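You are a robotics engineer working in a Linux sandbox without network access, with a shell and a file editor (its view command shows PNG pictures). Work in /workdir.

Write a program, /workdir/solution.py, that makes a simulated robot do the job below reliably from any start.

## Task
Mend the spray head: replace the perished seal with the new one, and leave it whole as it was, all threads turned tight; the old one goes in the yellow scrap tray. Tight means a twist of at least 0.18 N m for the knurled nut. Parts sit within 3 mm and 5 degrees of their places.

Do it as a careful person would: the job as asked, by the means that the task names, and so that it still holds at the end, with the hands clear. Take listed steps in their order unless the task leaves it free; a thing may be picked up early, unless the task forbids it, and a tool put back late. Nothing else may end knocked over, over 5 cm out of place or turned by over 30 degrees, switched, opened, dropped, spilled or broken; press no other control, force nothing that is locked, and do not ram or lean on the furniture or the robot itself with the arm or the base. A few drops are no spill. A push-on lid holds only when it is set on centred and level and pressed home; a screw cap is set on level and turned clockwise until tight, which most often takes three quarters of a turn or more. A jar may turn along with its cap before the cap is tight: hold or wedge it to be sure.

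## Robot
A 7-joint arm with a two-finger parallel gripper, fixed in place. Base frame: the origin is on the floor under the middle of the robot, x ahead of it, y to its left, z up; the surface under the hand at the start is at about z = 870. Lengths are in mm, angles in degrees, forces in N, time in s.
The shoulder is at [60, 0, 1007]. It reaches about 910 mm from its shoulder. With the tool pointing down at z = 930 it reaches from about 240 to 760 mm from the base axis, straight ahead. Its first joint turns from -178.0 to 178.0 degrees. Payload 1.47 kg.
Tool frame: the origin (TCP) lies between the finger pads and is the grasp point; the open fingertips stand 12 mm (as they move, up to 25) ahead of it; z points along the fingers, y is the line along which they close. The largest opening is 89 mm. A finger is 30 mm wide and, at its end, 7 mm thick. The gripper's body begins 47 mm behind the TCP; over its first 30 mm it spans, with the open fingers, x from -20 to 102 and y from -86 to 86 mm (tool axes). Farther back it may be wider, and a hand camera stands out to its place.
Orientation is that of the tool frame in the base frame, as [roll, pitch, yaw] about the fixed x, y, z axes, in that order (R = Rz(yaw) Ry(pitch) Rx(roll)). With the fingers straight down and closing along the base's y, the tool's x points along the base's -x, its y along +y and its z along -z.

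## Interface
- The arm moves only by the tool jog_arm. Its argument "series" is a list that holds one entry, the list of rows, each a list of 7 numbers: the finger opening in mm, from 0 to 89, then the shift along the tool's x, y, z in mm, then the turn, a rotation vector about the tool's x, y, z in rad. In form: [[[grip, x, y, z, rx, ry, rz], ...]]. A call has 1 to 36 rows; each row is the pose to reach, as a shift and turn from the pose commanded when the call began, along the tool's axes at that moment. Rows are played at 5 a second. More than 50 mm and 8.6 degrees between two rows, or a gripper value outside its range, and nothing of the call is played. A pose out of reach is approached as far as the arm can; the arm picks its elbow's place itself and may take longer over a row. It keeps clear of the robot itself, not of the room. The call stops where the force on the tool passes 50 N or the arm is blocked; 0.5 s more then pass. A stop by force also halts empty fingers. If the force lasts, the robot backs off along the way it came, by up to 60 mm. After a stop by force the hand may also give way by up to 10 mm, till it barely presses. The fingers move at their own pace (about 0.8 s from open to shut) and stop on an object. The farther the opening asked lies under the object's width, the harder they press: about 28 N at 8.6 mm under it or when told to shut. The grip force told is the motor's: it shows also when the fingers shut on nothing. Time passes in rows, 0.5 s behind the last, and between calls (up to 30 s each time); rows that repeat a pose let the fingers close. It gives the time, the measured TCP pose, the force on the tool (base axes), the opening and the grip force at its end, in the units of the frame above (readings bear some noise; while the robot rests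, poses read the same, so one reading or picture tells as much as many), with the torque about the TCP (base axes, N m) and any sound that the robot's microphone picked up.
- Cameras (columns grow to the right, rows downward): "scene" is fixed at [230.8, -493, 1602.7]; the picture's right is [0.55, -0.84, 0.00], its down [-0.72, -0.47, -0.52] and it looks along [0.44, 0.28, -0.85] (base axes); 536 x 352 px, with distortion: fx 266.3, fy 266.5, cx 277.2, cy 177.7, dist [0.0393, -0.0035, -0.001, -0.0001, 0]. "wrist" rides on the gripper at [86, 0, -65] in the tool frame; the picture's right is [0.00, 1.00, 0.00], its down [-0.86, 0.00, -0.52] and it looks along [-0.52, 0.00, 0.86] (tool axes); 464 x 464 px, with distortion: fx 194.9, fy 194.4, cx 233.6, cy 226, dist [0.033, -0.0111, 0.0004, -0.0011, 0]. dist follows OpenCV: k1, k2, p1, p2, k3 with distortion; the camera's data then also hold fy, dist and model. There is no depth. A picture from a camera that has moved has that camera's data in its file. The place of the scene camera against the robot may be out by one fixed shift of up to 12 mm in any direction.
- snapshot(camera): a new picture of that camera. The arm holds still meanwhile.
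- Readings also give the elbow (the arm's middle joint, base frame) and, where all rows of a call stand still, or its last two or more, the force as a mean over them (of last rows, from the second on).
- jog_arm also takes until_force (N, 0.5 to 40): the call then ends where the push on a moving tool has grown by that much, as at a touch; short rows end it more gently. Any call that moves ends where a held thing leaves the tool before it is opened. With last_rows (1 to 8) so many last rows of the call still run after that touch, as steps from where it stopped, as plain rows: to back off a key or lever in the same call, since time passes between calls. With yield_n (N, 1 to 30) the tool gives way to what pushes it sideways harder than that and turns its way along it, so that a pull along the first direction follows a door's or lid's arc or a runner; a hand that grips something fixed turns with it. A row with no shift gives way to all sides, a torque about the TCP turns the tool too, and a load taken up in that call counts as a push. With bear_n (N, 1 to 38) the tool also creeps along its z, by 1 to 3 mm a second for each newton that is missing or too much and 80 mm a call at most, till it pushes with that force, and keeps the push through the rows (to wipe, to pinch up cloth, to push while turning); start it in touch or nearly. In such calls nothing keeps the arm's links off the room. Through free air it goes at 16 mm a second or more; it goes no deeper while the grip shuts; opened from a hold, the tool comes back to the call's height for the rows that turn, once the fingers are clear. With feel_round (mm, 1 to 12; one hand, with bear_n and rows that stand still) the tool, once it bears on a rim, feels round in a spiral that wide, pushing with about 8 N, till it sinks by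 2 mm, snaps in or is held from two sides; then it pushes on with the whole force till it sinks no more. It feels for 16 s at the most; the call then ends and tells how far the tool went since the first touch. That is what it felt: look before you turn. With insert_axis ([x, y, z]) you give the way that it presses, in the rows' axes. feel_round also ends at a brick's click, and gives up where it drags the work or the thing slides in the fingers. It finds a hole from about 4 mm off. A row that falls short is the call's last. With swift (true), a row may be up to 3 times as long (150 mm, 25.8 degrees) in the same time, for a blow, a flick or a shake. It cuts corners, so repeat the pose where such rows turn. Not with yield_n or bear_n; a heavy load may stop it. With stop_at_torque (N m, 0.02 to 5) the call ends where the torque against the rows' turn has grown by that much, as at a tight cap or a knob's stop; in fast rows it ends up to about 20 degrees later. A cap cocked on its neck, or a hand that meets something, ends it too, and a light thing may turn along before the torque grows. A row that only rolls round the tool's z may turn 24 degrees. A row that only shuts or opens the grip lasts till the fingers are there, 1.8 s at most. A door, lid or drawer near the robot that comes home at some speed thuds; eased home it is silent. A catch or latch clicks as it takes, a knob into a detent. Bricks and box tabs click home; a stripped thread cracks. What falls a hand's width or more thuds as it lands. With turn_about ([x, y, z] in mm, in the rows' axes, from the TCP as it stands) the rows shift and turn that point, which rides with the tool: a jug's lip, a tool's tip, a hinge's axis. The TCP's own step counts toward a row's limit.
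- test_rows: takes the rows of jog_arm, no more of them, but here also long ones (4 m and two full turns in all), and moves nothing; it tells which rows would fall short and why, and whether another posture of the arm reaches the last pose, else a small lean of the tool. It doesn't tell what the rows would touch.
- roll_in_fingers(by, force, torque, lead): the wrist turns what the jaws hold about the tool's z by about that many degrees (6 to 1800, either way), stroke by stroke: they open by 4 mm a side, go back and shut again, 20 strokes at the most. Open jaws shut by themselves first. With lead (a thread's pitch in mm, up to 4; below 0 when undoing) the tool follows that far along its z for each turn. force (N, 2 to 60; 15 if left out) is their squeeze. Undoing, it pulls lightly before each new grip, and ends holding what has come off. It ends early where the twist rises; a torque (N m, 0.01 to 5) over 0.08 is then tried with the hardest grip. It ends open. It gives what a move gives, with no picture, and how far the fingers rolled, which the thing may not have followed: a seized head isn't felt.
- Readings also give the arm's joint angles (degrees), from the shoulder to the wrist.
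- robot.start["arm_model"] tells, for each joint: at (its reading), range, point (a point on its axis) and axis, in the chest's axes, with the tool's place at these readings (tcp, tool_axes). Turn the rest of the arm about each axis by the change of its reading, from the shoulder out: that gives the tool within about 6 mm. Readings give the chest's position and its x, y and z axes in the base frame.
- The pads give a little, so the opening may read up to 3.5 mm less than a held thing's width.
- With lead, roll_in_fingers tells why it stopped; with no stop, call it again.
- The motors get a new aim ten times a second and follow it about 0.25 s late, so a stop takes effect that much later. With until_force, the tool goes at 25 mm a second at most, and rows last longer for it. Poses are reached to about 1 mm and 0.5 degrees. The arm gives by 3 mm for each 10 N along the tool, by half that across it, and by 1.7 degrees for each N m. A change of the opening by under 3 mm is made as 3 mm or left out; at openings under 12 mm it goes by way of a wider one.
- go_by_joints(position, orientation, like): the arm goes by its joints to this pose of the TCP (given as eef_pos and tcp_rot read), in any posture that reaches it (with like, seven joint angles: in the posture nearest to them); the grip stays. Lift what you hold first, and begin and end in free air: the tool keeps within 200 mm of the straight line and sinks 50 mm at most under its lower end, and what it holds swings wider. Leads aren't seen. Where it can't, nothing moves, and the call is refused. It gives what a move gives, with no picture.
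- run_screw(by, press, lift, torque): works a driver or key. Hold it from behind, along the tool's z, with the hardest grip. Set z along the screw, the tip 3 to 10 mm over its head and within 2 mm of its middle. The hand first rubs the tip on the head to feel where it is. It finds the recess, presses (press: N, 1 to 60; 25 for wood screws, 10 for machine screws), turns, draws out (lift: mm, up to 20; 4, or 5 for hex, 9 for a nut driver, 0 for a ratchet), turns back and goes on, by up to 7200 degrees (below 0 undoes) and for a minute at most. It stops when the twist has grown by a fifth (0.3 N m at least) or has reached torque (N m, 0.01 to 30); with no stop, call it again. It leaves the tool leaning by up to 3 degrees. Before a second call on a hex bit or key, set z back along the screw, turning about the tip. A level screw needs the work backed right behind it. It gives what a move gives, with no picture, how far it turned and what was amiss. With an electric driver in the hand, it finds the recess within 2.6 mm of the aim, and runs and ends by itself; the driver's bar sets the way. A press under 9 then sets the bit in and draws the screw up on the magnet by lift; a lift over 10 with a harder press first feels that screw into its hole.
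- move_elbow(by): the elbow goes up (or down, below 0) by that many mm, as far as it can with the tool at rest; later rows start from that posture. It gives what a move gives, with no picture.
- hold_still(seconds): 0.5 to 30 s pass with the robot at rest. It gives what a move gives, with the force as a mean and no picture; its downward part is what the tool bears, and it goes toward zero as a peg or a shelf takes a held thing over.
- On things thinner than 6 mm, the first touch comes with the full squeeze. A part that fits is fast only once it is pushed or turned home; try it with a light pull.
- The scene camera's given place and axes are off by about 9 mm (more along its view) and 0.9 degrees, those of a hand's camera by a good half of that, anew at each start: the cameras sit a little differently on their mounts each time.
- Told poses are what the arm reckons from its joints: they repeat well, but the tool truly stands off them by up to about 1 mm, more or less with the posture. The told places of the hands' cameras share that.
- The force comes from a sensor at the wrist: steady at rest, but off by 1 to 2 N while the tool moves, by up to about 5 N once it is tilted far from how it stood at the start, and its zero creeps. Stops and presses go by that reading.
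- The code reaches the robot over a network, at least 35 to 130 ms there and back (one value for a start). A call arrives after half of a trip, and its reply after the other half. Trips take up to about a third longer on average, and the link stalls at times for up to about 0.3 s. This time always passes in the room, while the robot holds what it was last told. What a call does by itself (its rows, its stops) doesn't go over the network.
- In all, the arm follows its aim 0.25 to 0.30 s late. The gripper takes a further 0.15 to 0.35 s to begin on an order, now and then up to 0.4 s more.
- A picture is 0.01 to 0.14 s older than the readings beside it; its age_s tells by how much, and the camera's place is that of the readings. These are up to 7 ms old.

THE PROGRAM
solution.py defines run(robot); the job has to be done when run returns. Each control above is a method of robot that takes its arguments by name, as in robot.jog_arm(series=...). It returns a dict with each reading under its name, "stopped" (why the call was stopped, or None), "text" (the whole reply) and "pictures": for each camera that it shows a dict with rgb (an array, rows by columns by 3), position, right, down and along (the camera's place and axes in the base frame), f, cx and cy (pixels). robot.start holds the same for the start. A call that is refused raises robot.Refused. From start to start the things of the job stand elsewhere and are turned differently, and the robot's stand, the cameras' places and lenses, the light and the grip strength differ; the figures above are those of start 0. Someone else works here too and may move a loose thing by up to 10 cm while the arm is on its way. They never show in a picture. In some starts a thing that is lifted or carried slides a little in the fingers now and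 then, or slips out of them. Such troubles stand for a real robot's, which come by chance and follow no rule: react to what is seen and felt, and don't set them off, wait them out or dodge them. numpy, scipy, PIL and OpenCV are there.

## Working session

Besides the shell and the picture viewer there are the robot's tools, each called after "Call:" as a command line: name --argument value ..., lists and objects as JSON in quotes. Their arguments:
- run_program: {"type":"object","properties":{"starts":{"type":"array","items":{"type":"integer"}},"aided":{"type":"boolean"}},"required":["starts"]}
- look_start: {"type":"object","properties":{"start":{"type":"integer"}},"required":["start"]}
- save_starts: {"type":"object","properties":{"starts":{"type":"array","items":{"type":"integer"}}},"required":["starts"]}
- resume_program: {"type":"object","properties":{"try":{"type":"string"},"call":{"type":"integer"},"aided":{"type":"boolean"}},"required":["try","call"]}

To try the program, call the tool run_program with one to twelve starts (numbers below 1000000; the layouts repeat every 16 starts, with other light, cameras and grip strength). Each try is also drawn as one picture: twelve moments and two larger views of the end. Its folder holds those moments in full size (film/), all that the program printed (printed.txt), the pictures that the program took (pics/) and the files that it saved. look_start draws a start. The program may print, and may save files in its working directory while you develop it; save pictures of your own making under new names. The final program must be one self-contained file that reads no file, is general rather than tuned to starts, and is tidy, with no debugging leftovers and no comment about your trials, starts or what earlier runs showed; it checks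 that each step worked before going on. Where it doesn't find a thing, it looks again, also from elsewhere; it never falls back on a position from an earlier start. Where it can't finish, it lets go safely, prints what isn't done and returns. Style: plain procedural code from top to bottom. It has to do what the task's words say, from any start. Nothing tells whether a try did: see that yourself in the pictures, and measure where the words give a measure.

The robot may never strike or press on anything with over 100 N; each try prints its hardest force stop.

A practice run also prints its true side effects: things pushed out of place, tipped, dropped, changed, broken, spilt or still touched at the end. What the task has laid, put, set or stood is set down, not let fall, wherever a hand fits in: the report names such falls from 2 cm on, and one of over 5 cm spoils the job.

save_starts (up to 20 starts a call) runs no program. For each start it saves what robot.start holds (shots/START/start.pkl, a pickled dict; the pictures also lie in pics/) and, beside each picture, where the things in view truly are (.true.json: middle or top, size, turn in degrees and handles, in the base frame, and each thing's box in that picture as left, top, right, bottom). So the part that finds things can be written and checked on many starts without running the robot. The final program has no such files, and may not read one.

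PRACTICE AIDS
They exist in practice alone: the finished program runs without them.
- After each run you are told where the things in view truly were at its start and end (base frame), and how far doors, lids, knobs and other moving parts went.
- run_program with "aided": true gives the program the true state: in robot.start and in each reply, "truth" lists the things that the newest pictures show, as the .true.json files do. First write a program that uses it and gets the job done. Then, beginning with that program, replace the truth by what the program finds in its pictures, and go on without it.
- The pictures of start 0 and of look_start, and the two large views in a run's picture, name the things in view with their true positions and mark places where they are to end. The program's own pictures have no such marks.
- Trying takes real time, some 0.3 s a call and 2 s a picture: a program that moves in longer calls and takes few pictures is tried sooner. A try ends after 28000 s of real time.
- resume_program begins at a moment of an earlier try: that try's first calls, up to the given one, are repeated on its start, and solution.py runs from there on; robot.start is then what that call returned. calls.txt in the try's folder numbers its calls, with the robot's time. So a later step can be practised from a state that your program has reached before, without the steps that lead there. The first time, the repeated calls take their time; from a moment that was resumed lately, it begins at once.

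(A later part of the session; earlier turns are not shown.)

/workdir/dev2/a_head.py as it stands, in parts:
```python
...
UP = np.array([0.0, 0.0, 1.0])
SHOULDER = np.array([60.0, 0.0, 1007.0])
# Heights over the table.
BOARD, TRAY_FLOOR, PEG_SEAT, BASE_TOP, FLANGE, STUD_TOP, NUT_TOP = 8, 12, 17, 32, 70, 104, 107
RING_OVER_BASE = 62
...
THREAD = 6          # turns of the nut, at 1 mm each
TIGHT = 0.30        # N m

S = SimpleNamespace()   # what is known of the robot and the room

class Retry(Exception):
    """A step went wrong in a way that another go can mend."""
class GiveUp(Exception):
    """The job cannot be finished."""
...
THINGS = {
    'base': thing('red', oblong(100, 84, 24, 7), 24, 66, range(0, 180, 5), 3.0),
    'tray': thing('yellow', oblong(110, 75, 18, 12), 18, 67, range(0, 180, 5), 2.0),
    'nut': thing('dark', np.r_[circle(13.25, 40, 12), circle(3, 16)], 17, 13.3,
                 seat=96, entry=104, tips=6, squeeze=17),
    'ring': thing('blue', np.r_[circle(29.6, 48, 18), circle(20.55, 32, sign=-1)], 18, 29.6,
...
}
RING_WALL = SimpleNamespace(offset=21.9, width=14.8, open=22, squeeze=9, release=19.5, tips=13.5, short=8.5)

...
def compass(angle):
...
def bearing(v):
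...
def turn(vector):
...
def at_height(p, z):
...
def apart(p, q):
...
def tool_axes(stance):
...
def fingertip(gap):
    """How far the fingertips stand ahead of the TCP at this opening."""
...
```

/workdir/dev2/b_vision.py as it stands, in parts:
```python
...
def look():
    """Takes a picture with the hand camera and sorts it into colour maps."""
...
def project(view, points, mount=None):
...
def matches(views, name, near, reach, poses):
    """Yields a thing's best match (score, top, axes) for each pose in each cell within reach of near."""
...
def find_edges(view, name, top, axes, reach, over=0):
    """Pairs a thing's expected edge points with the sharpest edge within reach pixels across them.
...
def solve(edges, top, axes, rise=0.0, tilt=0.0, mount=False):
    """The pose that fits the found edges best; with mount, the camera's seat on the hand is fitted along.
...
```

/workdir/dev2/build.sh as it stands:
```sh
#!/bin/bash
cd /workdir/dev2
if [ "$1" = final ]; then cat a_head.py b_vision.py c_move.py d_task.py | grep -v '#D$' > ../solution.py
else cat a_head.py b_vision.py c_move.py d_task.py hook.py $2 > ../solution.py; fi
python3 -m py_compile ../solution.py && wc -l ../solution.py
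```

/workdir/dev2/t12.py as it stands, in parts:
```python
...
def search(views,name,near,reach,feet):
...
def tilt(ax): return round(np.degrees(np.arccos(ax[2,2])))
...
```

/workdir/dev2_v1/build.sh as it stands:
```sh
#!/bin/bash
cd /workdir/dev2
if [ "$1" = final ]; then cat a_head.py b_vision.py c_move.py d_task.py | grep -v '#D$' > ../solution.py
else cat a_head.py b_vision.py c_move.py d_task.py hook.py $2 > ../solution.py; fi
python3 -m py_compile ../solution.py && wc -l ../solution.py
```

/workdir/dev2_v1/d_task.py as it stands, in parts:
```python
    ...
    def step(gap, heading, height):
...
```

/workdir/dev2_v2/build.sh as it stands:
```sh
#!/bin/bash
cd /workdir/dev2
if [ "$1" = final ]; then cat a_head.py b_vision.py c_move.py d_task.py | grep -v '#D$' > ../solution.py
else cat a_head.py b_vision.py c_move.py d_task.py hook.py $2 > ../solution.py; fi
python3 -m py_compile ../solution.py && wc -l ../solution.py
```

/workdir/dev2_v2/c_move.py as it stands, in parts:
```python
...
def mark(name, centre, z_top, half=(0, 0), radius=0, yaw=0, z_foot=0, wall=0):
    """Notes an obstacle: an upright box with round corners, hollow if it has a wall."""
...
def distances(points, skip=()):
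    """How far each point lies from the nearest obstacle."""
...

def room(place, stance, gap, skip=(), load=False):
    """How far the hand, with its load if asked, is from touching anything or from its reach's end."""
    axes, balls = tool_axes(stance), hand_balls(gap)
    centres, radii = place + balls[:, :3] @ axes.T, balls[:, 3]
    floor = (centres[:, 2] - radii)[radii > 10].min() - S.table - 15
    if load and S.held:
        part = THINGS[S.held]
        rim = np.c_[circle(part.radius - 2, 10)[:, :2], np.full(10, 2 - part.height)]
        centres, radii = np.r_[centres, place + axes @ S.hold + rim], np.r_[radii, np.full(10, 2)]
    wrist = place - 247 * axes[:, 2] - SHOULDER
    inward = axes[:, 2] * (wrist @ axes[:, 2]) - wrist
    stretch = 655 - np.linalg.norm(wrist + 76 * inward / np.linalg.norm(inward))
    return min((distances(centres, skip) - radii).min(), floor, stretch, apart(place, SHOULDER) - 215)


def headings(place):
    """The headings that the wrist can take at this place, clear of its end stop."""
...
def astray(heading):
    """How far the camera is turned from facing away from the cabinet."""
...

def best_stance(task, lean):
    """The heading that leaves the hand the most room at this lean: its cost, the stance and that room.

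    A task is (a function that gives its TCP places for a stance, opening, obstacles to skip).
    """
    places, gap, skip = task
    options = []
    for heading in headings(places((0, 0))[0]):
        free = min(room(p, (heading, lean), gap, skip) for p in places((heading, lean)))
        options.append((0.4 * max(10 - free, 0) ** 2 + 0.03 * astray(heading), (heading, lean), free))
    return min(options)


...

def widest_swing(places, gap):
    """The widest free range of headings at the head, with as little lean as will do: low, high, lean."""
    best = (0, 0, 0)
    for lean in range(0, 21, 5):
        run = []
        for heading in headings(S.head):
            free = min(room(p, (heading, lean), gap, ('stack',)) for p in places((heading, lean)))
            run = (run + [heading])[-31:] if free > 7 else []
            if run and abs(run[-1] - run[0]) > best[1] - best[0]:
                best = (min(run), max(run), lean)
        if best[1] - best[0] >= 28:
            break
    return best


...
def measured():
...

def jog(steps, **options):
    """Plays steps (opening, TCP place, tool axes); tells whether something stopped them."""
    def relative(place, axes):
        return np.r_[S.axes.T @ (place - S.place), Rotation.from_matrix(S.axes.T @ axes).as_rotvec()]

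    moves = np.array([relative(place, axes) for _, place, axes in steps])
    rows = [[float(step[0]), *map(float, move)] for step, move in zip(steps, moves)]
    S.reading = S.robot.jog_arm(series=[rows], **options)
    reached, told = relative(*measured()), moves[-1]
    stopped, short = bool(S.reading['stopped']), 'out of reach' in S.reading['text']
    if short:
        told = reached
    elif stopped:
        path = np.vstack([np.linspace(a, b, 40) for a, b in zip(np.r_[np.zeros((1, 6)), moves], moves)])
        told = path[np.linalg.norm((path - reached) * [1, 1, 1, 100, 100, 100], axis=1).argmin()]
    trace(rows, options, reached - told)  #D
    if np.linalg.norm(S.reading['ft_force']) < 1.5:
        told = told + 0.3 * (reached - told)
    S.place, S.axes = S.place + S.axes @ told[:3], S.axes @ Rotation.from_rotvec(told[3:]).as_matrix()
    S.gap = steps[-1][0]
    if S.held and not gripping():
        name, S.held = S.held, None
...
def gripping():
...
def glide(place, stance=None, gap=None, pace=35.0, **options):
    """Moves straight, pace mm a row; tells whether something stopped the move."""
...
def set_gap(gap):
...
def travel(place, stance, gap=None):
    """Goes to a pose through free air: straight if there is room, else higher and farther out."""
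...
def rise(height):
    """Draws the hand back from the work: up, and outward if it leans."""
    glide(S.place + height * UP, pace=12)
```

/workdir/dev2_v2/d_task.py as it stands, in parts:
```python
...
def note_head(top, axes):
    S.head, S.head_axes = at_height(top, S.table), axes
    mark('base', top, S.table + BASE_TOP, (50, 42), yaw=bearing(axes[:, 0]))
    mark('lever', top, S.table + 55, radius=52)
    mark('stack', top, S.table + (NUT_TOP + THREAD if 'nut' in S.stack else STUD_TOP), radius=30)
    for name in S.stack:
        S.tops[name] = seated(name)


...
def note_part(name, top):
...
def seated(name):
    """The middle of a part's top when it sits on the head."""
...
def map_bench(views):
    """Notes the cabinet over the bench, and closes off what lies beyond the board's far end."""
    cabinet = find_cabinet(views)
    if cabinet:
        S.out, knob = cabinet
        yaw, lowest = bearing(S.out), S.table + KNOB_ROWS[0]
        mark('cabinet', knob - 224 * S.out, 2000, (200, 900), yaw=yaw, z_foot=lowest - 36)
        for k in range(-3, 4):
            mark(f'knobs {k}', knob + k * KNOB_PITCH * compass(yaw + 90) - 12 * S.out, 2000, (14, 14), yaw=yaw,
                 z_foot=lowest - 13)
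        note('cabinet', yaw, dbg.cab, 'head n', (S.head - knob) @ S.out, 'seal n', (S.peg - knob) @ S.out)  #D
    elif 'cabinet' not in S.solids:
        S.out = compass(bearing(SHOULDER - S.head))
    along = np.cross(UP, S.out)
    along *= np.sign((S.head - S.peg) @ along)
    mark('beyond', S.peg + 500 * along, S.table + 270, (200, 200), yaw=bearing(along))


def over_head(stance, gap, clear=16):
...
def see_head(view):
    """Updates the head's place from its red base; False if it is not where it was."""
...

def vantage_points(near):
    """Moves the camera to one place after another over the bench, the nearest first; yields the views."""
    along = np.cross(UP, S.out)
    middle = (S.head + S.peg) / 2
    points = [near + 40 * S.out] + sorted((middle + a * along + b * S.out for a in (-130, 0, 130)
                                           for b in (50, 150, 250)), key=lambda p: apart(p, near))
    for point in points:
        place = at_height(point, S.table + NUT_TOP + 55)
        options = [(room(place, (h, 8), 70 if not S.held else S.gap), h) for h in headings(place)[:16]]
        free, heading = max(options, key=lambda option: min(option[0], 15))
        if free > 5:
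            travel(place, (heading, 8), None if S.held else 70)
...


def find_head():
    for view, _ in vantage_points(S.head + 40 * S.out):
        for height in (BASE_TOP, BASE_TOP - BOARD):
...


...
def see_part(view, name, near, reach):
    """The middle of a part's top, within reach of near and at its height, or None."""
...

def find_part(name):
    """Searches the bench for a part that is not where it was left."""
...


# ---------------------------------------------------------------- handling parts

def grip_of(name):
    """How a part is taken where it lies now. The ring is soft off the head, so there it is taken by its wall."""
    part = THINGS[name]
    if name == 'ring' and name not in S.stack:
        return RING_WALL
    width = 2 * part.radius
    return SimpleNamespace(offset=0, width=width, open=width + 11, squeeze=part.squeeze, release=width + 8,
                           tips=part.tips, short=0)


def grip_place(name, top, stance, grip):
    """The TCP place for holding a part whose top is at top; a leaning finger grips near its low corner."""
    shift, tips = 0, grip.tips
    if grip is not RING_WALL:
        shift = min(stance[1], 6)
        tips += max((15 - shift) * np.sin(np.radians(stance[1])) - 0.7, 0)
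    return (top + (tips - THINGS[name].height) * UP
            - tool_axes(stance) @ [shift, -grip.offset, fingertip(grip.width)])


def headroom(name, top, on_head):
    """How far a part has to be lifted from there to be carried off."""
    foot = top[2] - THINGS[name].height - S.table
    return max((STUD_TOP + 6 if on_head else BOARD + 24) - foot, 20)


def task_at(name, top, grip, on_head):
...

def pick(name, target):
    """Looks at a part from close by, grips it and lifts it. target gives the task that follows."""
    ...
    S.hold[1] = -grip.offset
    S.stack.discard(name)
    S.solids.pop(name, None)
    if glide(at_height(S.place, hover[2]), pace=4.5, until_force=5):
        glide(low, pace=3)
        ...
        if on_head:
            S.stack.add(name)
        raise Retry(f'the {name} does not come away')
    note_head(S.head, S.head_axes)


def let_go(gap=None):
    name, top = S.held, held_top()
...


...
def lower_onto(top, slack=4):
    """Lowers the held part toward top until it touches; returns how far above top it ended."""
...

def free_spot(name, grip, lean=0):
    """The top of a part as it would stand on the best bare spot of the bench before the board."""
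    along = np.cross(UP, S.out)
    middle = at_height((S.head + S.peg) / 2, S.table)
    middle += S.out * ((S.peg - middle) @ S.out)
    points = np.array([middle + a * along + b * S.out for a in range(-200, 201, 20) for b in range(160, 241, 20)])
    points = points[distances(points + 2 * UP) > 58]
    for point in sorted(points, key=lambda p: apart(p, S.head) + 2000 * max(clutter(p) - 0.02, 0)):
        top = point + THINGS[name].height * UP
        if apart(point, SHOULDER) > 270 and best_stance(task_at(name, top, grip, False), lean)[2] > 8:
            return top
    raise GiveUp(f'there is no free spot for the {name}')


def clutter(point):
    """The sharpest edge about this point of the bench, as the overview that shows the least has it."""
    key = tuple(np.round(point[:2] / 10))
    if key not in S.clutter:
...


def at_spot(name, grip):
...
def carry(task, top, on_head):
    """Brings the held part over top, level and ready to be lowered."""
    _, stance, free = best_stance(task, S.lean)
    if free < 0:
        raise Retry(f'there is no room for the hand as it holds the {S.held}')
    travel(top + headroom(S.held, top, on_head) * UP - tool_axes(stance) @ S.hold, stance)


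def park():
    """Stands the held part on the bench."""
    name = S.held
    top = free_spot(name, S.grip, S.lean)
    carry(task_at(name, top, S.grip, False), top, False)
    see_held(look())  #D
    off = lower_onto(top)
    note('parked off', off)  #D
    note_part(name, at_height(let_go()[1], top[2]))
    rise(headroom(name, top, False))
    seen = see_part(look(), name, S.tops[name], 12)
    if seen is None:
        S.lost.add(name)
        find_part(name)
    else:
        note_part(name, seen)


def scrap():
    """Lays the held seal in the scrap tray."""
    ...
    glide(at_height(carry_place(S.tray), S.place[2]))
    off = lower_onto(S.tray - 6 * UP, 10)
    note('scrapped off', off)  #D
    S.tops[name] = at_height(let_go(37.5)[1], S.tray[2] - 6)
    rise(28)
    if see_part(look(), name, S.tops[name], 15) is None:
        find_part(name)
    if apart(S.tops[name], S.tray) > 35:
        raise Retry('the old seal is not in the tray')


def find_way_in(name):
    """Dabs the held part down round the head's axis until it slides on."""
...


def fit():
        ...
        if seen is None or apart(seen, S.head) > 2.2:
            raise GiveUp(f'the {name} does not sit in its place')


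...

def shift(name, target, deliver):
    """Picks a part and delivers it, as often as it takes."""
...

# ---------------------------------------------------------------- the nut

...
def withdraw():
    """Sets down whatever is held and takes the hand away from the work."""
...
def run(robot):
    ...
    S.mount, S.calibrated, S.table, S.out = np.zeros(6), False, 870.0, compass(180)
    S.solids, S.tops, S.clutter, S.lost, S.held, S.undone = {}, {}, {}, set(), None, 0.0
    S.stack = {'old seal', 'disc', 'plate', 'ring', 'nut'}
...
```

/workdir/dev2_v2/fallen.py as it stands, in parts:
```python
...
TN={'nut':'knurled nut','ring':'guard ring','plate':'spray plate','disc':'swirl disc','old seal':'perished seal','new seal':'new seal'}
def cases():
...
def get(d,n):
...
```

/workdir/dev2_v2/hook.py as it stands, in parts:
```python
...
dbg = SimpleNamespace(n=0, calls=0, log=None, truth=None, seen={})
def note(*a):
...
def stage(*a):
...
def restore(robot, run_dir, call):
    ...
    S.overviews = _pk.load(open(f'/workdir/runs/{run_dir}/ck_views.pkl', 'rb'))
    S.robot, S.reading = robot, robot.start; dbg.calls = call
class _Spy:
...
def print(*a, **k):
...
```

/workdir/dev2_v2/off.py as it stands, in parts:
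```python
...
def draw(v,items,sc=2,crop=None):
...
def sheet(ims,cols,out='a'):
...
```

```bash
cd /workdir/dev2; cat > t13.py <<'E'
exec(open('/workdir/dev2/t12.py').read().split("if __name__")[0])
def fitboth(views,shape,top,axes):
    for reach in (3,2,1.5,1.5,1.5):
        edges=[find_edges(v,shape,top,axes,reach) for v in views]
        top,axes=solve(edges,top,axes,5,10)
    return np.mean([e.agree for e in edges]),top,axes
ims=[]
for d,n,*p in cases():
    if len(p)<3: continue
    for pair in ((p[1],p[-1]),(p[0],p[2])):
        vs=[get(d,k) for k in pair]; t=vs[0].truth.get(TN[n]) or vs[1].truth.get(TN[n])
        c=np.array(t['centre']); t0=time.time()
        f=search(vs,n,c+[6,-5,0],20,range(0,40,4))
        s=''
        for shape in (n,'upturned '+n):
            b=next(x for x in f if x[3]==shape); ag,top,ax=fitboth(vs,shape,b[1],b[2])
            s+=f" | {'U' if shape!=n else 'n'} s{b[0]:.2f} a{ag:.2f} {(top-ax[:,2]*THINGS[n].height/2-c).round()} t{tilt(ax)}"
            if (shape!=n)==(t['tilt']>90) and n in('plate','nut') and pair[0]==p[1]:
                u=project(vs[0],top).astype(int); r=45; im=draw(vs[0],[(shape,top,ax)],4)
                ims.append(cv2.resize(np.pad(im,((400,400),(400,400),(0,0)))[4*(u[1]-r)+400:4*(u[1]+r)+400,4*(u[0]-r)+400:4*(u[0]+r)+400],(360,360)))
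        print(d.split('start')[-1],n,'t',t['tilt'],'base',int(np.linalg.norm(vs[0].eye-vs[1].eye)),s,'%.0fs'%(time.time()-t0),flush=True)
sheet(ims,4)
E
python3 t13.py
```

```text
Traceback (most recent call last):
  File "/workdir/dev2/t13.py", line 1, in <module>
    exec(open('/workdir/dev2/t12.py').read().split("if __name__")[0])
    ~~~~^^^^^^^^^^^^^^^^^^^^^^^^^^^^^^^^^^^^^^^^^^^^^^^^^^^^^^^^^^^^^
  File "<string>", line 1
    exec(open('/workdir/dev2/fallen.py').read().split("
                                                      ^
SyntaxError: unterminated string literal (detected at line 1)
```

View /workdir/view/a.png

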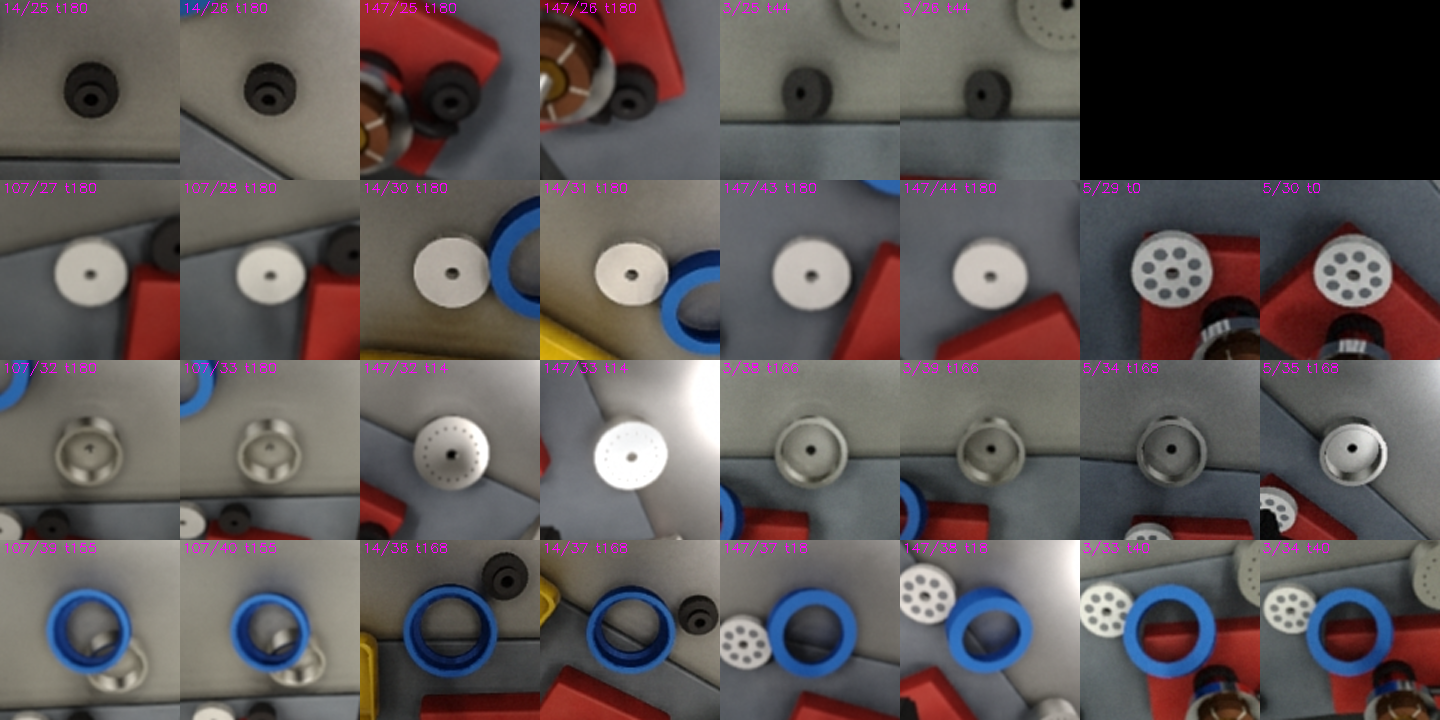

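```bash
cd /workdir/dev2; sed -i "1s/.*/exec(open('\/workdir\/dev2\/t12.py').read().rsplit('if __name__',1)[0])/" t13.py; python3 t13.py
```

```text
107 disc t 180 base 62  | n s0.18 a0.22 [11.  6.  4.] t54 | U s0.81 a0.94 [-0. -0.  1.] t2 4s
107 disc t 180 base 22  | n s0.21 a0.20 [-5. 10. 21.] t45 | U s0.81 a0.98 [-1. -0.  3.] t0 4s
107 plate t 180 base 62  | n s0.15 a0.21 [-5. -4. -3.] t16 | U s0.52 a0.76 [ 0. -1. -1.] t1 3s
107 plate t 180 base 22  | n s0.15 a0.27 [ 3. -5. 23.] t49 | U s0.51 a0.77 [ 0. -1. -1.] t1 3s
107 ring t 155 base 62  | n s0.65 a0.61 [ 1. -2. -3.] t20 | U s0.62 a0.72 [ 0. -2. -1.] t24 2s
107 ring t 155 base 23  | n s0.65 a0.74 [ 1. -2. -2.] t35 | U s0.65 a0.71 [ 2. -1. -2.] t26 1s
14 nut t 180 base 62  | n s0.87 a0.86 [-1.  0. -3.] t12 | U s0.89 a1.00 [-1. -0.  1.] t0 1s
14 nut t 180 base 20  | n s0.88 a0.55 [-9.  2. 10.] t15 | U s0.90 a1.00 [-1. -0.  0.] t0 1s
14 disc t 180 base 62  | n s0.23 a0.28 [-5. 14.  5.] t8 | U s0.74 a0.93 [-0.  0. -0.] t1 3s
14 disc t 180 base 21  | n s0.24 a0.29 [-4. 14.  7.] t29 | U s0.81 a0.96 [-1.  1.  1.] t0 3s
14 ring t 168 base 62  | n s0.67 a0.55 [-0. -0. -1.] t19 | U s0.74 a0.79 [-1. -0.  0.] t13 1s
14 ring t 168 base 20  | n s0.66 a0.43 [-2. -0.  2.] t46 | U s0.73 a0.72 [-0. -0. -1.] t13 1s
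147 nut t 180 base 25  | n s0.76 a0.62 [-3.  1.  4.] t15 | U s0.78 a0.79 [-1.  1.  6.] t4 1s
147 nut t 180 base 81  | n s0.66 a0.62 [ 1. -1. -3.] t11 | U s0.66 a0.82 [ 1. -0.  1.] t2 1s
147 plate t 14 base 25  | n s0.46 a0.88 [-0. -1.  2.] t15 | U s0.36 a0.53 [ 3. -1. -0.] t36 2s
147 plate t 14 base 81  | n s0.35 a0.59 [ 1. -1. -1.] t16 | U s0.36 a0.42 [1. 1. 5.] t25 2s
147 ring t 18 base 25  | n s0.75 a0.84 [ 1. -1. -1.] t19 | U s0.56 a0.52 [ 0. -0.  3.] t15 2s
147 ring t 18 base 81  | n s0.71 a0.88 [ 1. -1. -1.] t18 | U s0.51 a0.50 [ 2. -1.  0.] t18 1s
147 disc t 180 base 24  | n s0.22 a0.25 [7. 8. 6.] t22 | U s0.81 a0.92 [-1.  1.  5.] t1 3s
147 disc t 180 base 80  | n s0.19 a0.28 [12.  7. -2.] t8 | U s0.79 a0.96 [ 2. -1. -1.] t3 3s
3 nut t 44 base 24  | n s0.69 a0.86 [-1. -0.  4.] t45 | U s0.66 a0.79 [-4. -1.  5.] t33 1s
3 nut t 44 base 22  | n s0.71 a0.81 [ 0. -1.  1.] t45 | U s0.67 a0.77 [-2. -2.  3.] t34 1s
3 ring t 40 base 63  | n s0.72 a0.71 [-0. -1. -0.] t40 | U s0.52 a0.51 [ 0. -2. -1.] t10 1s
3 ring t 40 base 22  | n s0.77 a0.64 [-3.  1.  3.] t27 | U s0.56 a0.42 [-2.  2.  5.] t15 1s
3 plate t 166 base 25  | n s0.29 a0.30 [-1.  0. -4.] t18 | U s0.53 a0.89 [-0. -0. -0.] t16 2s
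3 plate t 166 base 22  | n s0.31 a0.31 [-3.  3. -4.] t3 | U s0.47 a0.80 [-0. -0. -0.] t15 3s
5 disc t 0 base 25  | n s0.84 a1.00 [-1.  1.  0.] t1 | U s0.81 a0.81 [-2.  2.  1.] t13 4s
5 disc t 0 base 81  | n s0.81 a1.00 [-1.  1.  0.] t1 | U s0.79 a0.74 [-1.  1. -2.] t16 4s
5 plate t 168 base 25  | n s0.31 a0.38 [-3.  3. -3.] t6 | U s0.56 a0.88 [-0.  0. -0.] t14 3s
5 plate t 168 base 80  | n s0.23 a0.29 [-5.  3. -5.] t4 | U s0.56 a0.86 [-1.  1.  1.] t13 2s
5 ring t 35 base 25  | n s0.82 a0.83 [-1.  1.  2.] t34 | U s0.60 a0.16 [-4.  3.  7.] t11 2s
5 ring t 35 base 80  | n s0.77 a0.88 [ 0.  0. -1.] t36 | U s0.55 a0.54 [1. 0. 0.] t17 2s
7 disc t 173 base 63  | n s0.23 a0.33 [-13. -23.  25.] t18 | U s0.69 a0.97 [-0.  1. -1.] t10 5s
7 disc t 173 base 23  | n s0.24 a0.25 [-15.   9.   1.] t37 | U s0.69 a0.98 [-0.  1. -1.] t8 5s
7 plate t 168 base 64  | n s0.24 a0.30 [  4.  -1. -11.] t27 | U s0.61 a0.91 [-0.  1. -1.] t13 4s
7 plate t 168 base 22  | n s0.30 a0.34 [  2.  -3. -11.] t18 | U s0.54 a0.89 [0. 0. 0.] t13 4s
```

View /workdir/view/a.png

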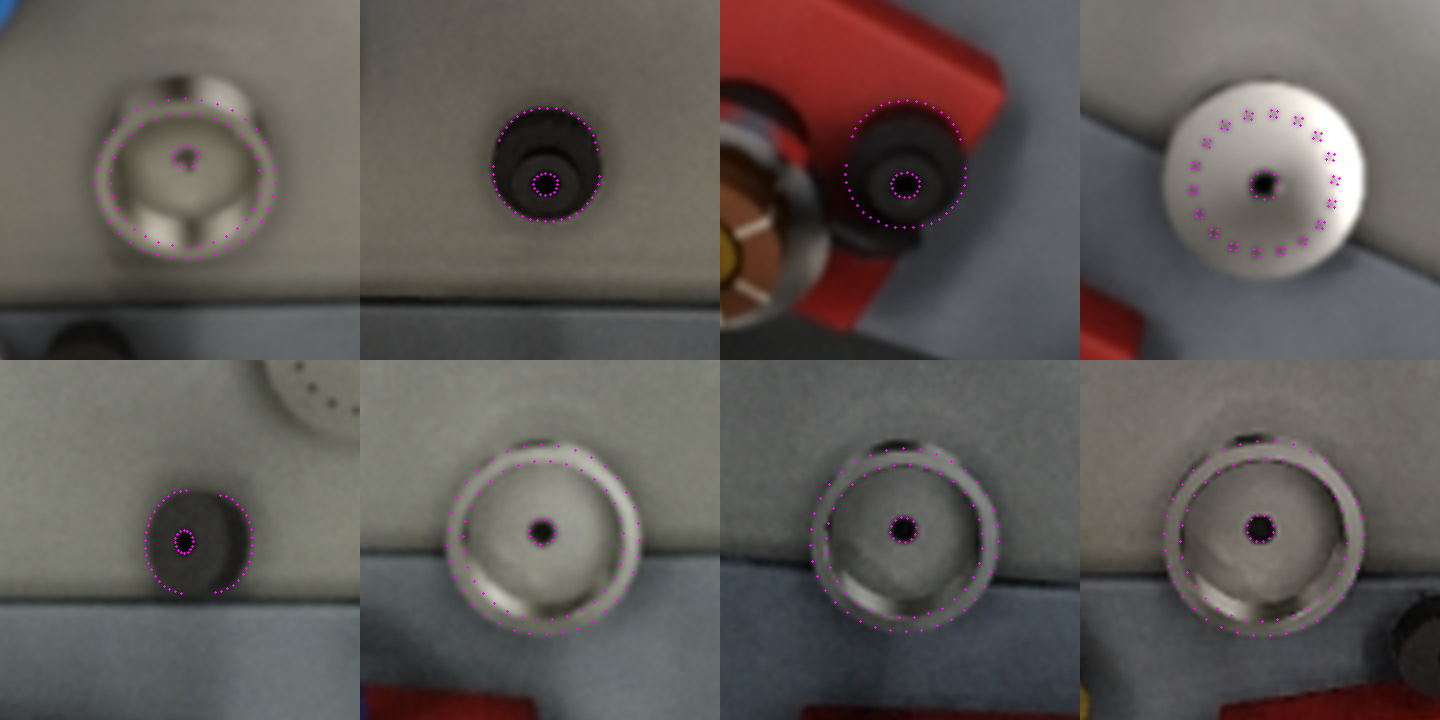

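```bash
cd /workdir/dev2; cat x_reach.py; python3 - <<'E'
def sub(s,old,new,n=1):
    assert s.count(old)>=1,old
    return s.replace(old,new) if n==0 else s.replace(old,new,n)
def between(s,a,b,new):
    i=s.index(a); j=s.index(b,i); return s[:i]+new+s[j:]
a=open('a_head.py').read()
a=sub(a,"TIGHT = 0.30        # N m\n","TIGHT = 0.30        # N m\nBACK, FORTH = -57, 33   # the leans between which the hand can swing close over the table\n")
a=sub(a,"RING_WALL = SimpleNamespace(offset=21.9, width=14.8, open=22,","RING_WALL = SimpleNamespace(offset=21.9, width=14.8, play=3, open=22,")
a=sub(a,"BOARD, TRAY_FLOOR, PEG_SEAT, BASE_TOP, FLANGE, STUD_TOP, NUT_TOP = 8, 12, 17, 32, 70, 104, 107","BOARD, PEG_SEAT, BASE_TOP, STUD_TOP, NUT_TOP = 8, 17, 32, 104, 107")
open('a_head.py','w').write(a)

c=open('c_move.py').read()
c=sub(c,"def room(place, stance, gap, skip=(), load=False):","def room(place, stance, gap, skip=(), load=False, over_table=15):")
c=sub(c,".min() - S.table - 15",".min() - S.table - over_table")
c=between(c,"def best_stance(","def widest_swing(",'''def best_stance(task, lean, axis=UP):
    """The heading that leaves the hand the most room at this lean: its cost, the stance and that room.

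    A task is (a function that gives its TCP places for a stance, opening, obstacles to skip).
    The fingers are to close at right angles to the part's axis.
    """
    places, gap, skip = task
    options = []
    for heading in headings(places((0, 0))[0]):
        free = min(room(p, (heading, lean), gap, skip) for p in places((heading, lean)))
        cost = 0.4 * max(10 - free, 0) ** 2 + 0.03 * astray(heading) + 250 * (axis @ compass(heading + 90)) ** 2
        options.append((cost, (heading, lean), free))
    return min(options)


def plan_move(source, target, axis=UP):
    """The stance for picking a part up, with a lean that also suits the place where it goes."""
    best = (np.inf, None, 0)
    for lean in range(0, 36, 3):
        cost, stance, free = best_stance(source, lean, axis)
        later_cost, _, later_free = best_stance(target, lean)
        best = min(best, (0.5 * lean + cost + later_cost, stance, min(free, later_free)))
        if best[0] < 0.5 * (lean + 3):
            break
    note('stance', np.round(best[1]).tolist(), 'room', best[2])  #D
    if best[2] < -4:
        raise GiveUp('there is no room for the hand')
    return best[1]


''')
c=between(c,"def jog(","    stopped, short =",'''def relative(place, axes):
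    """A pose as a shift and a turn from the one that the arm was last told."""
    return np.r_[S.axes.T @ (place - S.place), Rotation.from_matrix(S.axes.T @ axes).as_rotvec()]


def in_reach(poses):
    """Whether the arm can go through these poses (TCP place, stance), one after the other."""
    rows = [[float(S.gap), *map(float, relative(place, tool_axes(stance)))] for place, stance in poses]
    dbg.calls += 1  #D
    return 'every row is in reach' in S.robot.test_rows(series=[rows])['text']


def jog(steps, **options):
    """Plays steps (opening, TCP place, tool axes); tells whether something stopped them."""
    moves = np.array([relative(place, axes) for _, place, axes in steps])
    rows = [[float(step[0]), *map(float, move)] for step, move in zip(steps, moves)]
    S.reading = S.robot.jog_arm(series=[rows], **options)
    reached, told = relative(*measured()), moves[-1]
''')
c=sub(c,'''    """Draws the hand back from the work: up, and outward if it leans."""\n''','')
open('c_move.py','w').write(c)

d=open('d_task.py').read()
d=sub(d,"    mark('lever', top, S.table + 55, radius=52)\n","    mark('lever', top, S.table + 55, (40, 14), 12, bearing(axes[:, 0]))\n")
d=sub(d,'''and closes off what lies beyond the board's far end."""''','''and closes off what lies beyond the board's ends."""''')
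d=sub(d,"(200, 200), yaw=bearing(along))\n","(200, 200), yaw=bearing(along))\n    mark('dish', S.peg - 210 * along + 140 * S.out, S.table + 42, radius=80)\n")
d=between(d,"def vantage_points(","def find_head(",'''def view_from(point):
    """A picture with the hand over this point, or as little farther from the cabinet as it has room."""
    gap = S.gap if S.held else 70
    for outward in range(0, 121, 20):
        place = at_height(point + outward * S.out, S.table + NUT_TOP + 55)
        options = [(room(place, (h, 8), gap), h) for h in headings(place)[:16]]
        free, heading = max(options, key=lambda option: min(option[0], 15))
        if free > 5:
            travel(place, (heading, 8), gap)
            return look()
    return None


def vantage_points(near):
    """Moves the camera to one place after another over the bench, the nearest first; yields the views."""
    along = np.cross(UP, S.out)
    middle = (S.head + S.peg) / 2
    points = [middle + a * along + b * S.out for a in (-130, 0, 130) for b in (50, 150, 250)]
    for point in [near + 40 * S.out] + sorted(points, key=lambda p: apart(p, near)):
        view = view_from(point)
        if view:
            yield view


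''')
d=sub(d,"for view, _ in vantage_points","for view in vantage_points",0)
d=between(d,"def find_part(","# ---------------------------------------------------------------- handling parts",'''def search(views, shapes, near, reach, feet):
    """Matches (score, top, axes, shape), the best first, of shapes that may lie askew at any of these heights."""
    leans = [np.eye(3)] + [turn(tilt * compass(way)) for tilt in (14, 32) for way in range(0, 360, 45)]
    found = []
    for shape, foot in product(shapes, feet):
        poses = [lean @ turn([0, 0, yaw]) for lean in leans for yaw in THINGS[shape].yaws]
        level = at_height(near, S.table + foot + THINGS[shape].height)
        found += [(*one, shape) for one in matches(views, shape, level, reach, poses)]
    return sorted(found, key=lambda one: -one[0])


def inspect(name, shapes, near):
    """Notes how a part lies whose top is about at near, from two close views; False if it is not there."""
    part = THINGS[name]
    views = [view_from(near + 20 * S.out + aside * np.cross(UP, S.out)) for aside in (-35, 35)]
    if not all(views):
        return False
    fits = []
    for shape in shapes:
        feet = near[2] - S.table - part.height + np.arange(-12, 13, 4)
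        _, top, axes, _ = search(views, [shape], near, 20, feet)[0]
        for reach in (3, 2, 1.5, 1.5, 1.5):
            edges = [find_edges(view, shape, top, axes, reach) for view in views]
            top, axes = solve(edges, top, axes, 5, 10)
        agree = np.mean([e.agree for e in edges])
        note('inspect', shape, agree, top, np.degrees(np.arccos(axes[2, 2])))  #D
        if agree > (0.65 if shape != name else 0.3 if name == 'old seal' else 0.5):
            fits.append((agree + 0.04 * (shape == name), shape != name, top, axes[:, 2]))
    if not fits:
        return False
    _, upturned, top, axis = max(fits, key=lambda fitted: fitted[0])
    top = top + (UP - axis) * part.height / 2
    foot = top[2] - part.height - S.table
    rests = [z for z in (0, BOARD, PEG_SEAT, part.seat) if abs(foot - z) < 3.5 and axis[2] > np.cos(np.radians(6))]
    if rests:
        top[2], axis = S.table + rests[0] + part.height, UP
    S.fallen.pop(name, None)
    if rests == [part.seat] and apart(top, S.head) < 4:
        S.stack.add(name)
        S.tops[name] = seated(name)
    else:
        note_part(name, top)
        if upturned or not rests:
            S.fallen[name] = SimpleNamespace(axis=axis, upturned=upturned, on_table=rests == [0])
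    return True


def find_part(name):
    """Searches the head and the bench for a part that is not where it was left, whichever way up it lies."""
    part = THINGS[name]
    shapes = [shape for shape in (name, f'upturned {name}') if shape in THINGS]
    S.solids.pop(name, None)
    if apart(S.place, S.head) < 50:
        rise(max(S.table + STUD_TOP + 32 - S.place[2], 0))
    for view in vantage_points(S.tops[name]):
        others = [S.head + 74 * UP] + [top for other, top in S.tops.items() if other != name]
        taken = [project(view, top) for top in others]
        on_bench = search([view], shapes, S.place + 10 * S.axes[:, 0], 100, (0, 8, 18, 32))
        tries = [one for one in search([view], [name], S.head, 20, (part.seat, part.entry))[:1] if one[0] > 0.35]
        for one in on_bench:
            pixel = project(view, one[1])
            if one[0] > 0.35 and len(tries) < 3 and np.linalg.norm(taken - pixel, axis=1).min() > 12:
                tries.append(one)
                taken.append(pixel)
        for score, top, _, shape in sorted(tries, key=lambda one: -one[0]):
            note('candidate', shape, score, top)  #D
            if inspect(name, [name] if top[2] > S.table + part.seat else shapes, top):
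                return S.lost.discard(name)
    raise GiveUp(f'the {name} is lost')


''')
d=between(d,"def grip_of(","def headroom(",'''def grip_of(name):
    """How a part is taken where it lies now. The ring is soft off the head, so there it is taken by its wall."""
    part = THINGS[name]
    width = 2 * part.radius
    if name in S.fallen:
        return SimpleNamespace(offset=0, width=width, play=9, open=width + 13, squeeze=min(part.squeeze, width - 6),
                               release=width + 11, tips=part.tips, short=0)
    if name == 'ring' and name not in S.stack:
        return RING_WALL
    return SimpleNamespace(offset=0, width=width, play=3.5, open=width + 11, squeeze=part.squeeze,
                           release=width + 8, tips=part.tips, short=0)


def grip_place(name, top, stance, grip):
    """The TCP place for holding a part whose top is at top; a leaning finger grips near its low corner."""
    shift, tips = 0, grip.tips
    if grip is not RING_WALL:
        shift = np.clip(stance[1], -6, 6)
        tips += max((15 - abs(shift)) * np.sin(np.radians(abs(stance[1]))) - 0.7, 0)
    return (top + (tips - THINGS[name].height) * UP
            - tool_axes(stance) @ [shift, -grip.offset, fingertip(grip.width)])


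''')
d=between(d,"def pick(","def let_go(",'''def pick(name, target, just_found):
    """Looks at a part from close by, grips it and lifts it. target gives the task that follows."""
    grip, on_head = grip_of(name), name in S.stack
    for _ in range(5):
        top = S.tops[name]
        here = task_at(name, top, grip, on_head)
        stance = plan_move(here, target(name, grip))
        travel(here[0](stance)[1], stance, grip.open)
        view = look()
        if on_head:
            if not see_head(view):
                find_head()
                continue
        else:
            seen = see_part(view, name, top, 20)
            if seen is not None:
                note_part(name, seen)
            elif not just_found:
                S.lost.add(name)
                raise Retry(f'the {name} is not where it was')
        if apart(top, S.tops[name]) < 5:
            return take(name, grip)
    raise Retry(f'the {name} does not stay in its place')


def take(name, grip):
    """Lowers the open fingers round the part under them, grips it and lifts it."""
    top, hover, on_head = S.tops[name], S.place[2], name in S.stack
    low = grip_place(name, top, S.stance, grip)
    if apart(low, S.place) > 1:
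        glide(at_height(low, hover))
    met = glide(low, pace=4, until_force=4)
    if met:
        rise(1.5)
    if met and S.place[2] > low[2] + grip.play or not close_on(name, top, grip):
        rise(hover - S.place[2])
        if not on_head:
            S.lost.add(name)
        raise Retry(f'the {name} was not caught')
    if glide(at_height(S.place, hover), pace=4.5, until_force=5):
        glide(low, pace=3)
        let_go()
        (S.stack if on_head else S.lost).add(name)
        rise(hover - S.place[2])
        raise Retry(f'the {name} does not come away')
    note_head(S.head, S.head_axes)


def close_on(name, top, grip):
    """Shuts the fingers on a part; if they do not find it between them, they open again."""
    set_gap(grip.squeeze)
    if abs(S.reading['finger_gap'] - grip.width) > grip.play or not gripping():
        set_gap(grip.open)
        return False
    place, axes = measured()
    S.held, S.grip, S.lean, S.hold = name, grip, S.stance[1], axes.T @ (top - place)
    S.hold[1] = -grip.offset
    S.stack.discard(name)
    S.solids.pop(name, None)
    return True


''')
d=between(d,"def free_spot(","def clutter(",'''def free_spot(name, grip, lean=0):
    """The top of a part as it would stand on the best bare spot of the bench before the board."""
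    along = np.cross(UP, S.out)
    middle = at_height((S.head + S.peg) / 2, S.table)
    middle += S.out * ((S.peg - middle) @ S.out)
    points = np.array([middle + a * along + b * S.out for a in range(-200, 201, 20) for b in range(160, 241, 20)])
    points = points[distances(points + 2 * UP) > 58]
    upturned = name in S.fallen and S.fallen[name].upturned
    for point in sorted(points, key=lambda p: apart(p, S.head) + 2000 * max(clutter(p) - 0.02, 0)):
        top = point + THINGS[name].height * UP
        if apart(point, SHOULDER) > 270 and best_stance(task_at(name, top, grip, False), lean)[2] > 8:
            if not upturned or len(swing_headings(name, top)) > 2:
                return top
    raise GiveUp(f'there is no free spot for the {name}')


''')
d=sub(d,'''    if free < 0:
        raise Retry(f'there is no room''','''    if free < -4:
        raise Retry(f'there is no room''')
d=between(d,"def park(","def scrap(",'''def park():
    """Stands the held part on the bench."""
    name = S.held
    top = free_spot(name, S.grip, S.lean)
    carry(task_at(name, top, S.grip, False), top, False)
    lower_onto(top)
    note_part(name, at_height(let_go()[1], top[2]))
    S.lost.add(name)
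    rise(headroom(name, top, False))
    seen = None if name in S.fallen else see_part(look(), name, S.tops[name], 12)
    if seen is not None:
        note_part(name, seen)
        S.lost.discard(name)


''')
d=between(d,"    off = lower_onto(S.tray - 6 * UP, 10)","def find_way_in(",'''    lower_onto(S.tray - 6 * UP, 10)
    S.tops[name] = at_height(let_go(37.5)[1], S.tray[2] - 6)
    rise(28)
    if see_part(look(), name, S.tops[name], 15) is None:
        S.lost.add(name)


''')
d=sub(d,'''    S.stack.add(name)
    rise(hover - S.place[2])
    view = look()''','''    S.stack.add(name)
    rise(hover - S.place[2])
    view = look()''')
d=sub(d,"            raise GiveUp(f'the {name} does not sit in its place')\n","            S.stack.discard(name)\n            S.lost.add(name)\n")
d=between(d,"def shift(","# ---------------------------------------------------------------- the nut",'''def swing_headings(name, top):
    """The headings, the roomiest first, at which the hand can swing far back and forth at a part on the table."""
    place, gap = at_height(top, S.table + 25), 2 * THINGS[name].radius + 13
    free = {heading: min(room(place, (heading, lean), gap, (name,), over_table=-10) for lean in (BACK, 0, FORTH))
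            for heading in headings(top)}
    return sorted((heading for heading in free if free[heading] > 8), key=lambda heading: -free[heading])


def turn_over(name, heading):
    """Turns a part over where it lies: a quarter turn onto its rim, a new grip, and another quarter."""
    part, grip, axes = THINGS[name], grip_of(name), tool_axes((heading, BACK))
    middle = at_height(S.tops[name], S.table + part.height / 2)
    S.lost.add(name)
    for toward, rest in ((-UP, part.radius), (compass(heading), part.height / 2)):
        at_tips = middle + toward * part.height / 4
        corner = at_tips - axes[:, 0] * (at_tips[2] - S.table - 1.5) / axes[2, 0]
        low = corner - axes @ [-15, 0, fingertip(grip.width)]
        if toward[2]:
            travel(low + 45 * UP, (heading, BACK), grip.open)
        else:
            glide(low + 5 * UP, (heading, BACK))
        met = glide(low, pace=3, until_force=4)
        if met and S.place[2] > low[2] + 3 or not close_on(name, middle, grip):
            rise(60)
            raise Retry(f'the {name} was not caught')
        S.lean = FORTH
        rise(25)
        glide(at_height(middle, S.table + part.radius + 18) - tool_axes((heading, FORTH)) @ S.hold, (heading, FORTH))
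        lower_onto(at_height(middle, S.table + rest))
        middle = at_height(let_go(grip.width + 6)[1], S.table + rest)
    note_part(name, at_height(middle, S.table + part.height))
    rise(45)


def set_right(name):
    """Turns over a fallen part if there is room for that; any other is stood on a bare spot first."""
    lie, top, grip = S.fallen[name], S.tops[name], grip_of(name)
    if lie.on_table:
        place = at_height(top, S.table + 25)
        for heading in swing_headings(name, top):
            if in_reach([(place + 100 * UP, (heading, 0)), (place, (heading, BACK)), (place, (heading, FORTH))]):
                return turn_over(name, heading)
    here = task_at(name, top, grip, top[2] > S.table + THINGS[name].seat)
    stance = plan_move(here, at_spot(name, grip), lie.axis)
    travel(here[0](stance)[1], stance, grip.open)
    take(name, grip)
    S.lean = np.clip(S.lean - np.degrees(np.arcsin(lie.axis @ compass(stance[0]))), -30, 30)
    park()


def arrived(name, deliver):
    if deliver is fit:
        return name in S.stack
    if deliver is scrap:
        return apart(S.tops[name], S.tray) < 35
    return name not in S.fallen and S.tops[name][2] < S.table + THINGS[name].height + 3


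def shift(name, target, deliver):
    """Picks a part and delivers it, as often as it takes."""
    stage(name, deliver.__name__)  #D
    for _ in range(14):
        try:
            if S.held:
                park()
            was_lost = name in S.lost
            if was_lost:
                find_part(name)
            if arrived(name, deliver):
                return
            if name in S.fallen:
                set_right(name)
            else:
                pick(name, target, was_lost)
                deliver()
        except Retry as trouble:
            print(f'{trouble}; trying again')
    raise GiveUp(f'the {name} could not be put in its place')


''')
d=sub(d,"S.solids, S.tops, S.clutter, S.lost, S.held, S.undone = {}, {}, {}, set(), None, 0.0","S.solids, S.tops, S.clutter, S.fallen, S.lost, S.held, S.undone = {}, {}, {}, {}, set(), None, 0.0")
open('d_task.py','w').write(d)
h=open('hook.py').read()
h=sub(h,"    S.robot, S.reading = robot, robot.start; dbg.calls = call","    S.robot, S.reading = robot, robot.start; dbg.calls = call; vars(S).setdefault('fallen', {})")
open('hook.py','w').write(h)
E
grep -n "TRAY_FLOOR\|FLANGE\|combinations" *.py | grep -v '^t[0-9]'; ./build.sh dev; ls /workdir/runs | tail -30; grep -h "part old seal" /workdir/runs/022*/log.txt | head -20
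```

```text
def _run(robot):
    restore(robot, '023_start107', 135)
    def rel(place, axes):
        return [60.0, *map(float, np.r_[S.axes.T @ (place - S.place), Rotation.from_matrix(S.axes.T @ axes).as_rotvec()])]
    glide(at_height(S.place, S.table + 150))
    shown = 0
    for r in (300, 360, 420, 480):
        spot = at_height(SHOULDER + r * compass(0), S.table + 10); line = []
        for j7 in range(-150, 151, 30):
            h = 360 - j7; h0 = S.stance[0]
            rows = [rel(spot + 140 * UP, tool_axes((x, 0))) for x in np.linspace(h0, h, 5)[1:]]
            rows += [rel(spot + 50 * UP - 20 * tool_axes((h, l))[:, 2], tool_axes((h, l))) for l in (-30, -60)]
            rows += [rel(spot + z * UP - 20 * tool_axes((h, l))[:, 2], tool_axes((h, l))) for z, l in ((0, -60), (30, -60), (30, 30), (0, 30), (15, -60))]
            rep = robot.test_rows(series=[rows])
            note(r, j7, rep['text'])
            if shown < 1: print({k: v for k, v in rep.items() if k != 'pictures'}); shown += 1
a_head.py:7:from itertools import combinations, product
1483 ../solution.py
020_start1
020_start2
020_start7
021_start0
021_start12
021_start14
021_start3
021_start4
021_start5
021_start6
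021_start7
022_start104
022_start105
022_start106
022_start107
022_start108
022_start109
022_start111
022_start113
022_start130
022_start147
022_start164
022_start181
023_start107
023_start14
023_start147
023_start3
023_start5
023_start7
024_start107
part old seal 0.57 0.13 [-1.3   1.67  0.  ]
part old seal 0.64 0.21 [-0.29  0.28  0.  ]
part old seal 0.5 0.84 [-0.42 -0.34  0.  ]
part old seal 0.65 0.75 [ 0.23 -0.66  0.  ]
part old seal 0.64 0.75 [-0.27 -0.35  0.  ]
part old seal 0.61 0.75 [ 0.44 -0.7   0.  ]
part old seal 0.63 0.78 [0.97 0.45 0.  ]
part old seal 0.28 0.24 [ 4.85 -5.    0.  ]
part old seal 0.56 0.88 [-0.63 -0.01  0.  ]
part old seal 0.24 0.24 [  8.48 -10.4    0.  ]
part old seal 0.59 0.92 [-0.54  0.35  0.  ]
part old seal 0.21 0.29 [ 20.71 -15.22   0.  ]
part old seal 0.58 0.9 [-0.31  0.52  0.  ]
part old seal 0.21 0.14 [-15.25  10.23   0.  ]
part old seal 0.6 0.92 [-0.09  0.09  0.  ]
part old seal 0.21 0.31 [ 20.55 -14.52   0.  ]
part old seal 0.59 0.9 [-0.09  0.13  0.  ]
part old seal 0.22 0.25 [15.26 -9.94  0.  ]
part old seal 0.59 0.92 [-0.67  0.72  0.  ]
part old seal 0.22 0.14 [  5.86 -13.79   0.  ]
```

```bash
cd /workdir/dev2; cat > x_inject.py <<'E'

# test rig: opens the fingers in mid-carry, to practise the recovery
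import random as _rd
dbg.drops = {}
_glide = glide
def glide(place, stance=None, gap=None, pace=35.0, **options):
    if S.held and pace == 35.0 and dbg.drops.get(S.held, 0) > 0 and S.held not in S.fallen and apart(place, S.place) > 70 and S.place[2] > dbg.above:
        dbg.drops[S.held] -= 1
        f = dbg.rnd.uniform(0.3, 0.6) if apart(place, S.head) < 60 else dbg.rnd.uniform(0.4, 0.8)
        a = S.place.copy(); b = a + (place - a) * f; n = int(np.linalg.norm(b - a) / 35) + 1
        note('INJECT', S.held, b)
        g = S.gap; name = S.held
        if dbg.rnd.random() < dbg.flip:
            _glide(a + (b - a) * 0.3, (S.stance[0], 30))
            a = S.place.copy()
        jog([(g if k < n - 3 else S.grip.open, a + (b - a) * min(k + 1, n) / n, S.axes) for k in range(n)] + [(S.grip.open, b, S.axes)] * 3)
    return _glide(place, stance, gap, pace, **options)
dbg.above = 0; dbg.flip = 0
E
cat > x_r1.py <<'E'
def _run(robot):
    restore(robot, '023_start107', 135)
    note_head(S.head, S.head_axes); map_bench([])
    dbg.rnd = _rd.Random(1); dbg.drops = {'disc': 1, 'plate': 1, 'ring': 1, 'nut': 1}
    try:
        for name in ('disc', 'plate', 'ring', 'nut'):
            shift(name, at_head, fit)
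    except (GiveUp, Retry) as e:
        print('Not done', e)
    withdraw()
E
./build.sh dev "x_inject.py x_r1.py"
```

```text
1511 ../solution.py
```

Call:
resume_program --try "023_start107" --call 135 --aided true

```text
start 107: the program ran to its end; ended at 505 s after 163 calls; force stops 0; side effects: none; picture: runs/025_start107/film.png
truly, at the start (base frame, mm): spray head middle [555.0, 65.0, 926.0], turned -107.0 degrees; new seal middle [590.0, -88.0, 891.0], turned -90.0 degrees; spray plate middle [555.0, 65.0, 950.0], turned -107.0 degrees; guard ring middle [555.0, 65.0, 955.0], turned -107.0 degrees; knurled nut middle [555.0, 65.0, 968.0], turned -107.0 degrees; yellow scrap tray top [555.0, -165.0, 882.0], turned -90.0 degrees; spray head leaflet middle [449.0, 438.0, 1003.0], turned -98.0 degrees
truly, at the end (base frame, mm): spray head middle [555.0, 64.0, 926.0], turned -107.0 degrees; new seal middle [590.0, -89.0, 891.0], turned -90.0 degrees; spray plate middle [555.0, 64.0, 950.0], turned 35.0 degrees; guard ring middle [555.0, 63.0, 955.0], turned -101.0 degrees; knurled nut middle [555.0, 64.0, 974.0], turned -1.0 degrees; yellow scrap tray top [555.0, -166.0, 882.0], turned -90.0 degrees; repair board middle [555.0, -1.0, 882.0], turned -90.0 degrees; scrap tray middle [555.0, -166.0, 887.0], turned -90.0 degrees; laundry plug fuse drawer middle [770.0, 90.0, 1030.0], slid to -0.0 (shut 0.0, open 135.0); urn lid knob drawer middle [770.0, 90.0, 1115.0], slid to 0.0 (shut 0.0, open 135.0); peeler control knob drawer middle [770.0, 90.0, 1200.0], slid to 0.0 (shut 0.0, open 135.0); laundry control knob drawer middle [770.0, -90.0, 1030.0], slid to 0.0 (shut 0.0, open 135.0); urn control knob drawer middle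 [770.0, -90.0, 1115.0], slid to -0.0 (shut 0.0, open 135.0); peeler hose tail drawer middle [770.0, -90.0, 1200.0], slid to 0.0 (shut 0.0, open 135.0); laundry sealing ring drawer middle [770.0, 270.0, 1030.0], slid to 0.0 (shut 0.0, open 135.0); urn sealing ring drawer middle [770.0, 270.0, 1115.0], slid to 0.0 (shut 0.0, open 135.0)
truly, parts that move: laundry control knob drawer slides from 0 (shut) to 135 (open) mm: 0 at the start, 0 to 0 on the way, 0 at the end; laundry table foot drawer slides from 0 (shut) to 135 (open) mm: 0 at the start, 0 to 0 on the way, 0 at the end; urn control knob drawer slides from 0 (shut) to 135 (open) mm: -0 at the start, -0 to -0 on the way, -0 at the end; laundry plug fuse drawer slides from 0 (shut) to 135 (open) mm: -0 at the start, -0 to -0 on the way, -0 at the end; urn plug fuse drawer slides from 0 (shut) to 135 (open) mm: 0 at the start, 0 to 0 on the way, 0 at the end; peeler hose tail drawer slides from 0 (shut) to 135 (open) mm: 0 at the start, 0 to 0 on the way, 0 at the end; urn lid knob drawer slides from 0 (shut) to 135 (open) mm: 0 at the start, 0 to 0 on the way, 0 at the end; peeler control knob drawer slides from 0 (shut) to 135 (open) mm: 0 at the start, 0 to 0 on the way, 0 at the end
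the disc slipped out of the fingers; trying again
the disc was not caught; trying again
the plate slipped out of the fingers; trying again
the ring slipped out of the fingers; trying again
the nut slipped out of the fingers; trying again
t 504.9 real 393 cpu 74
```

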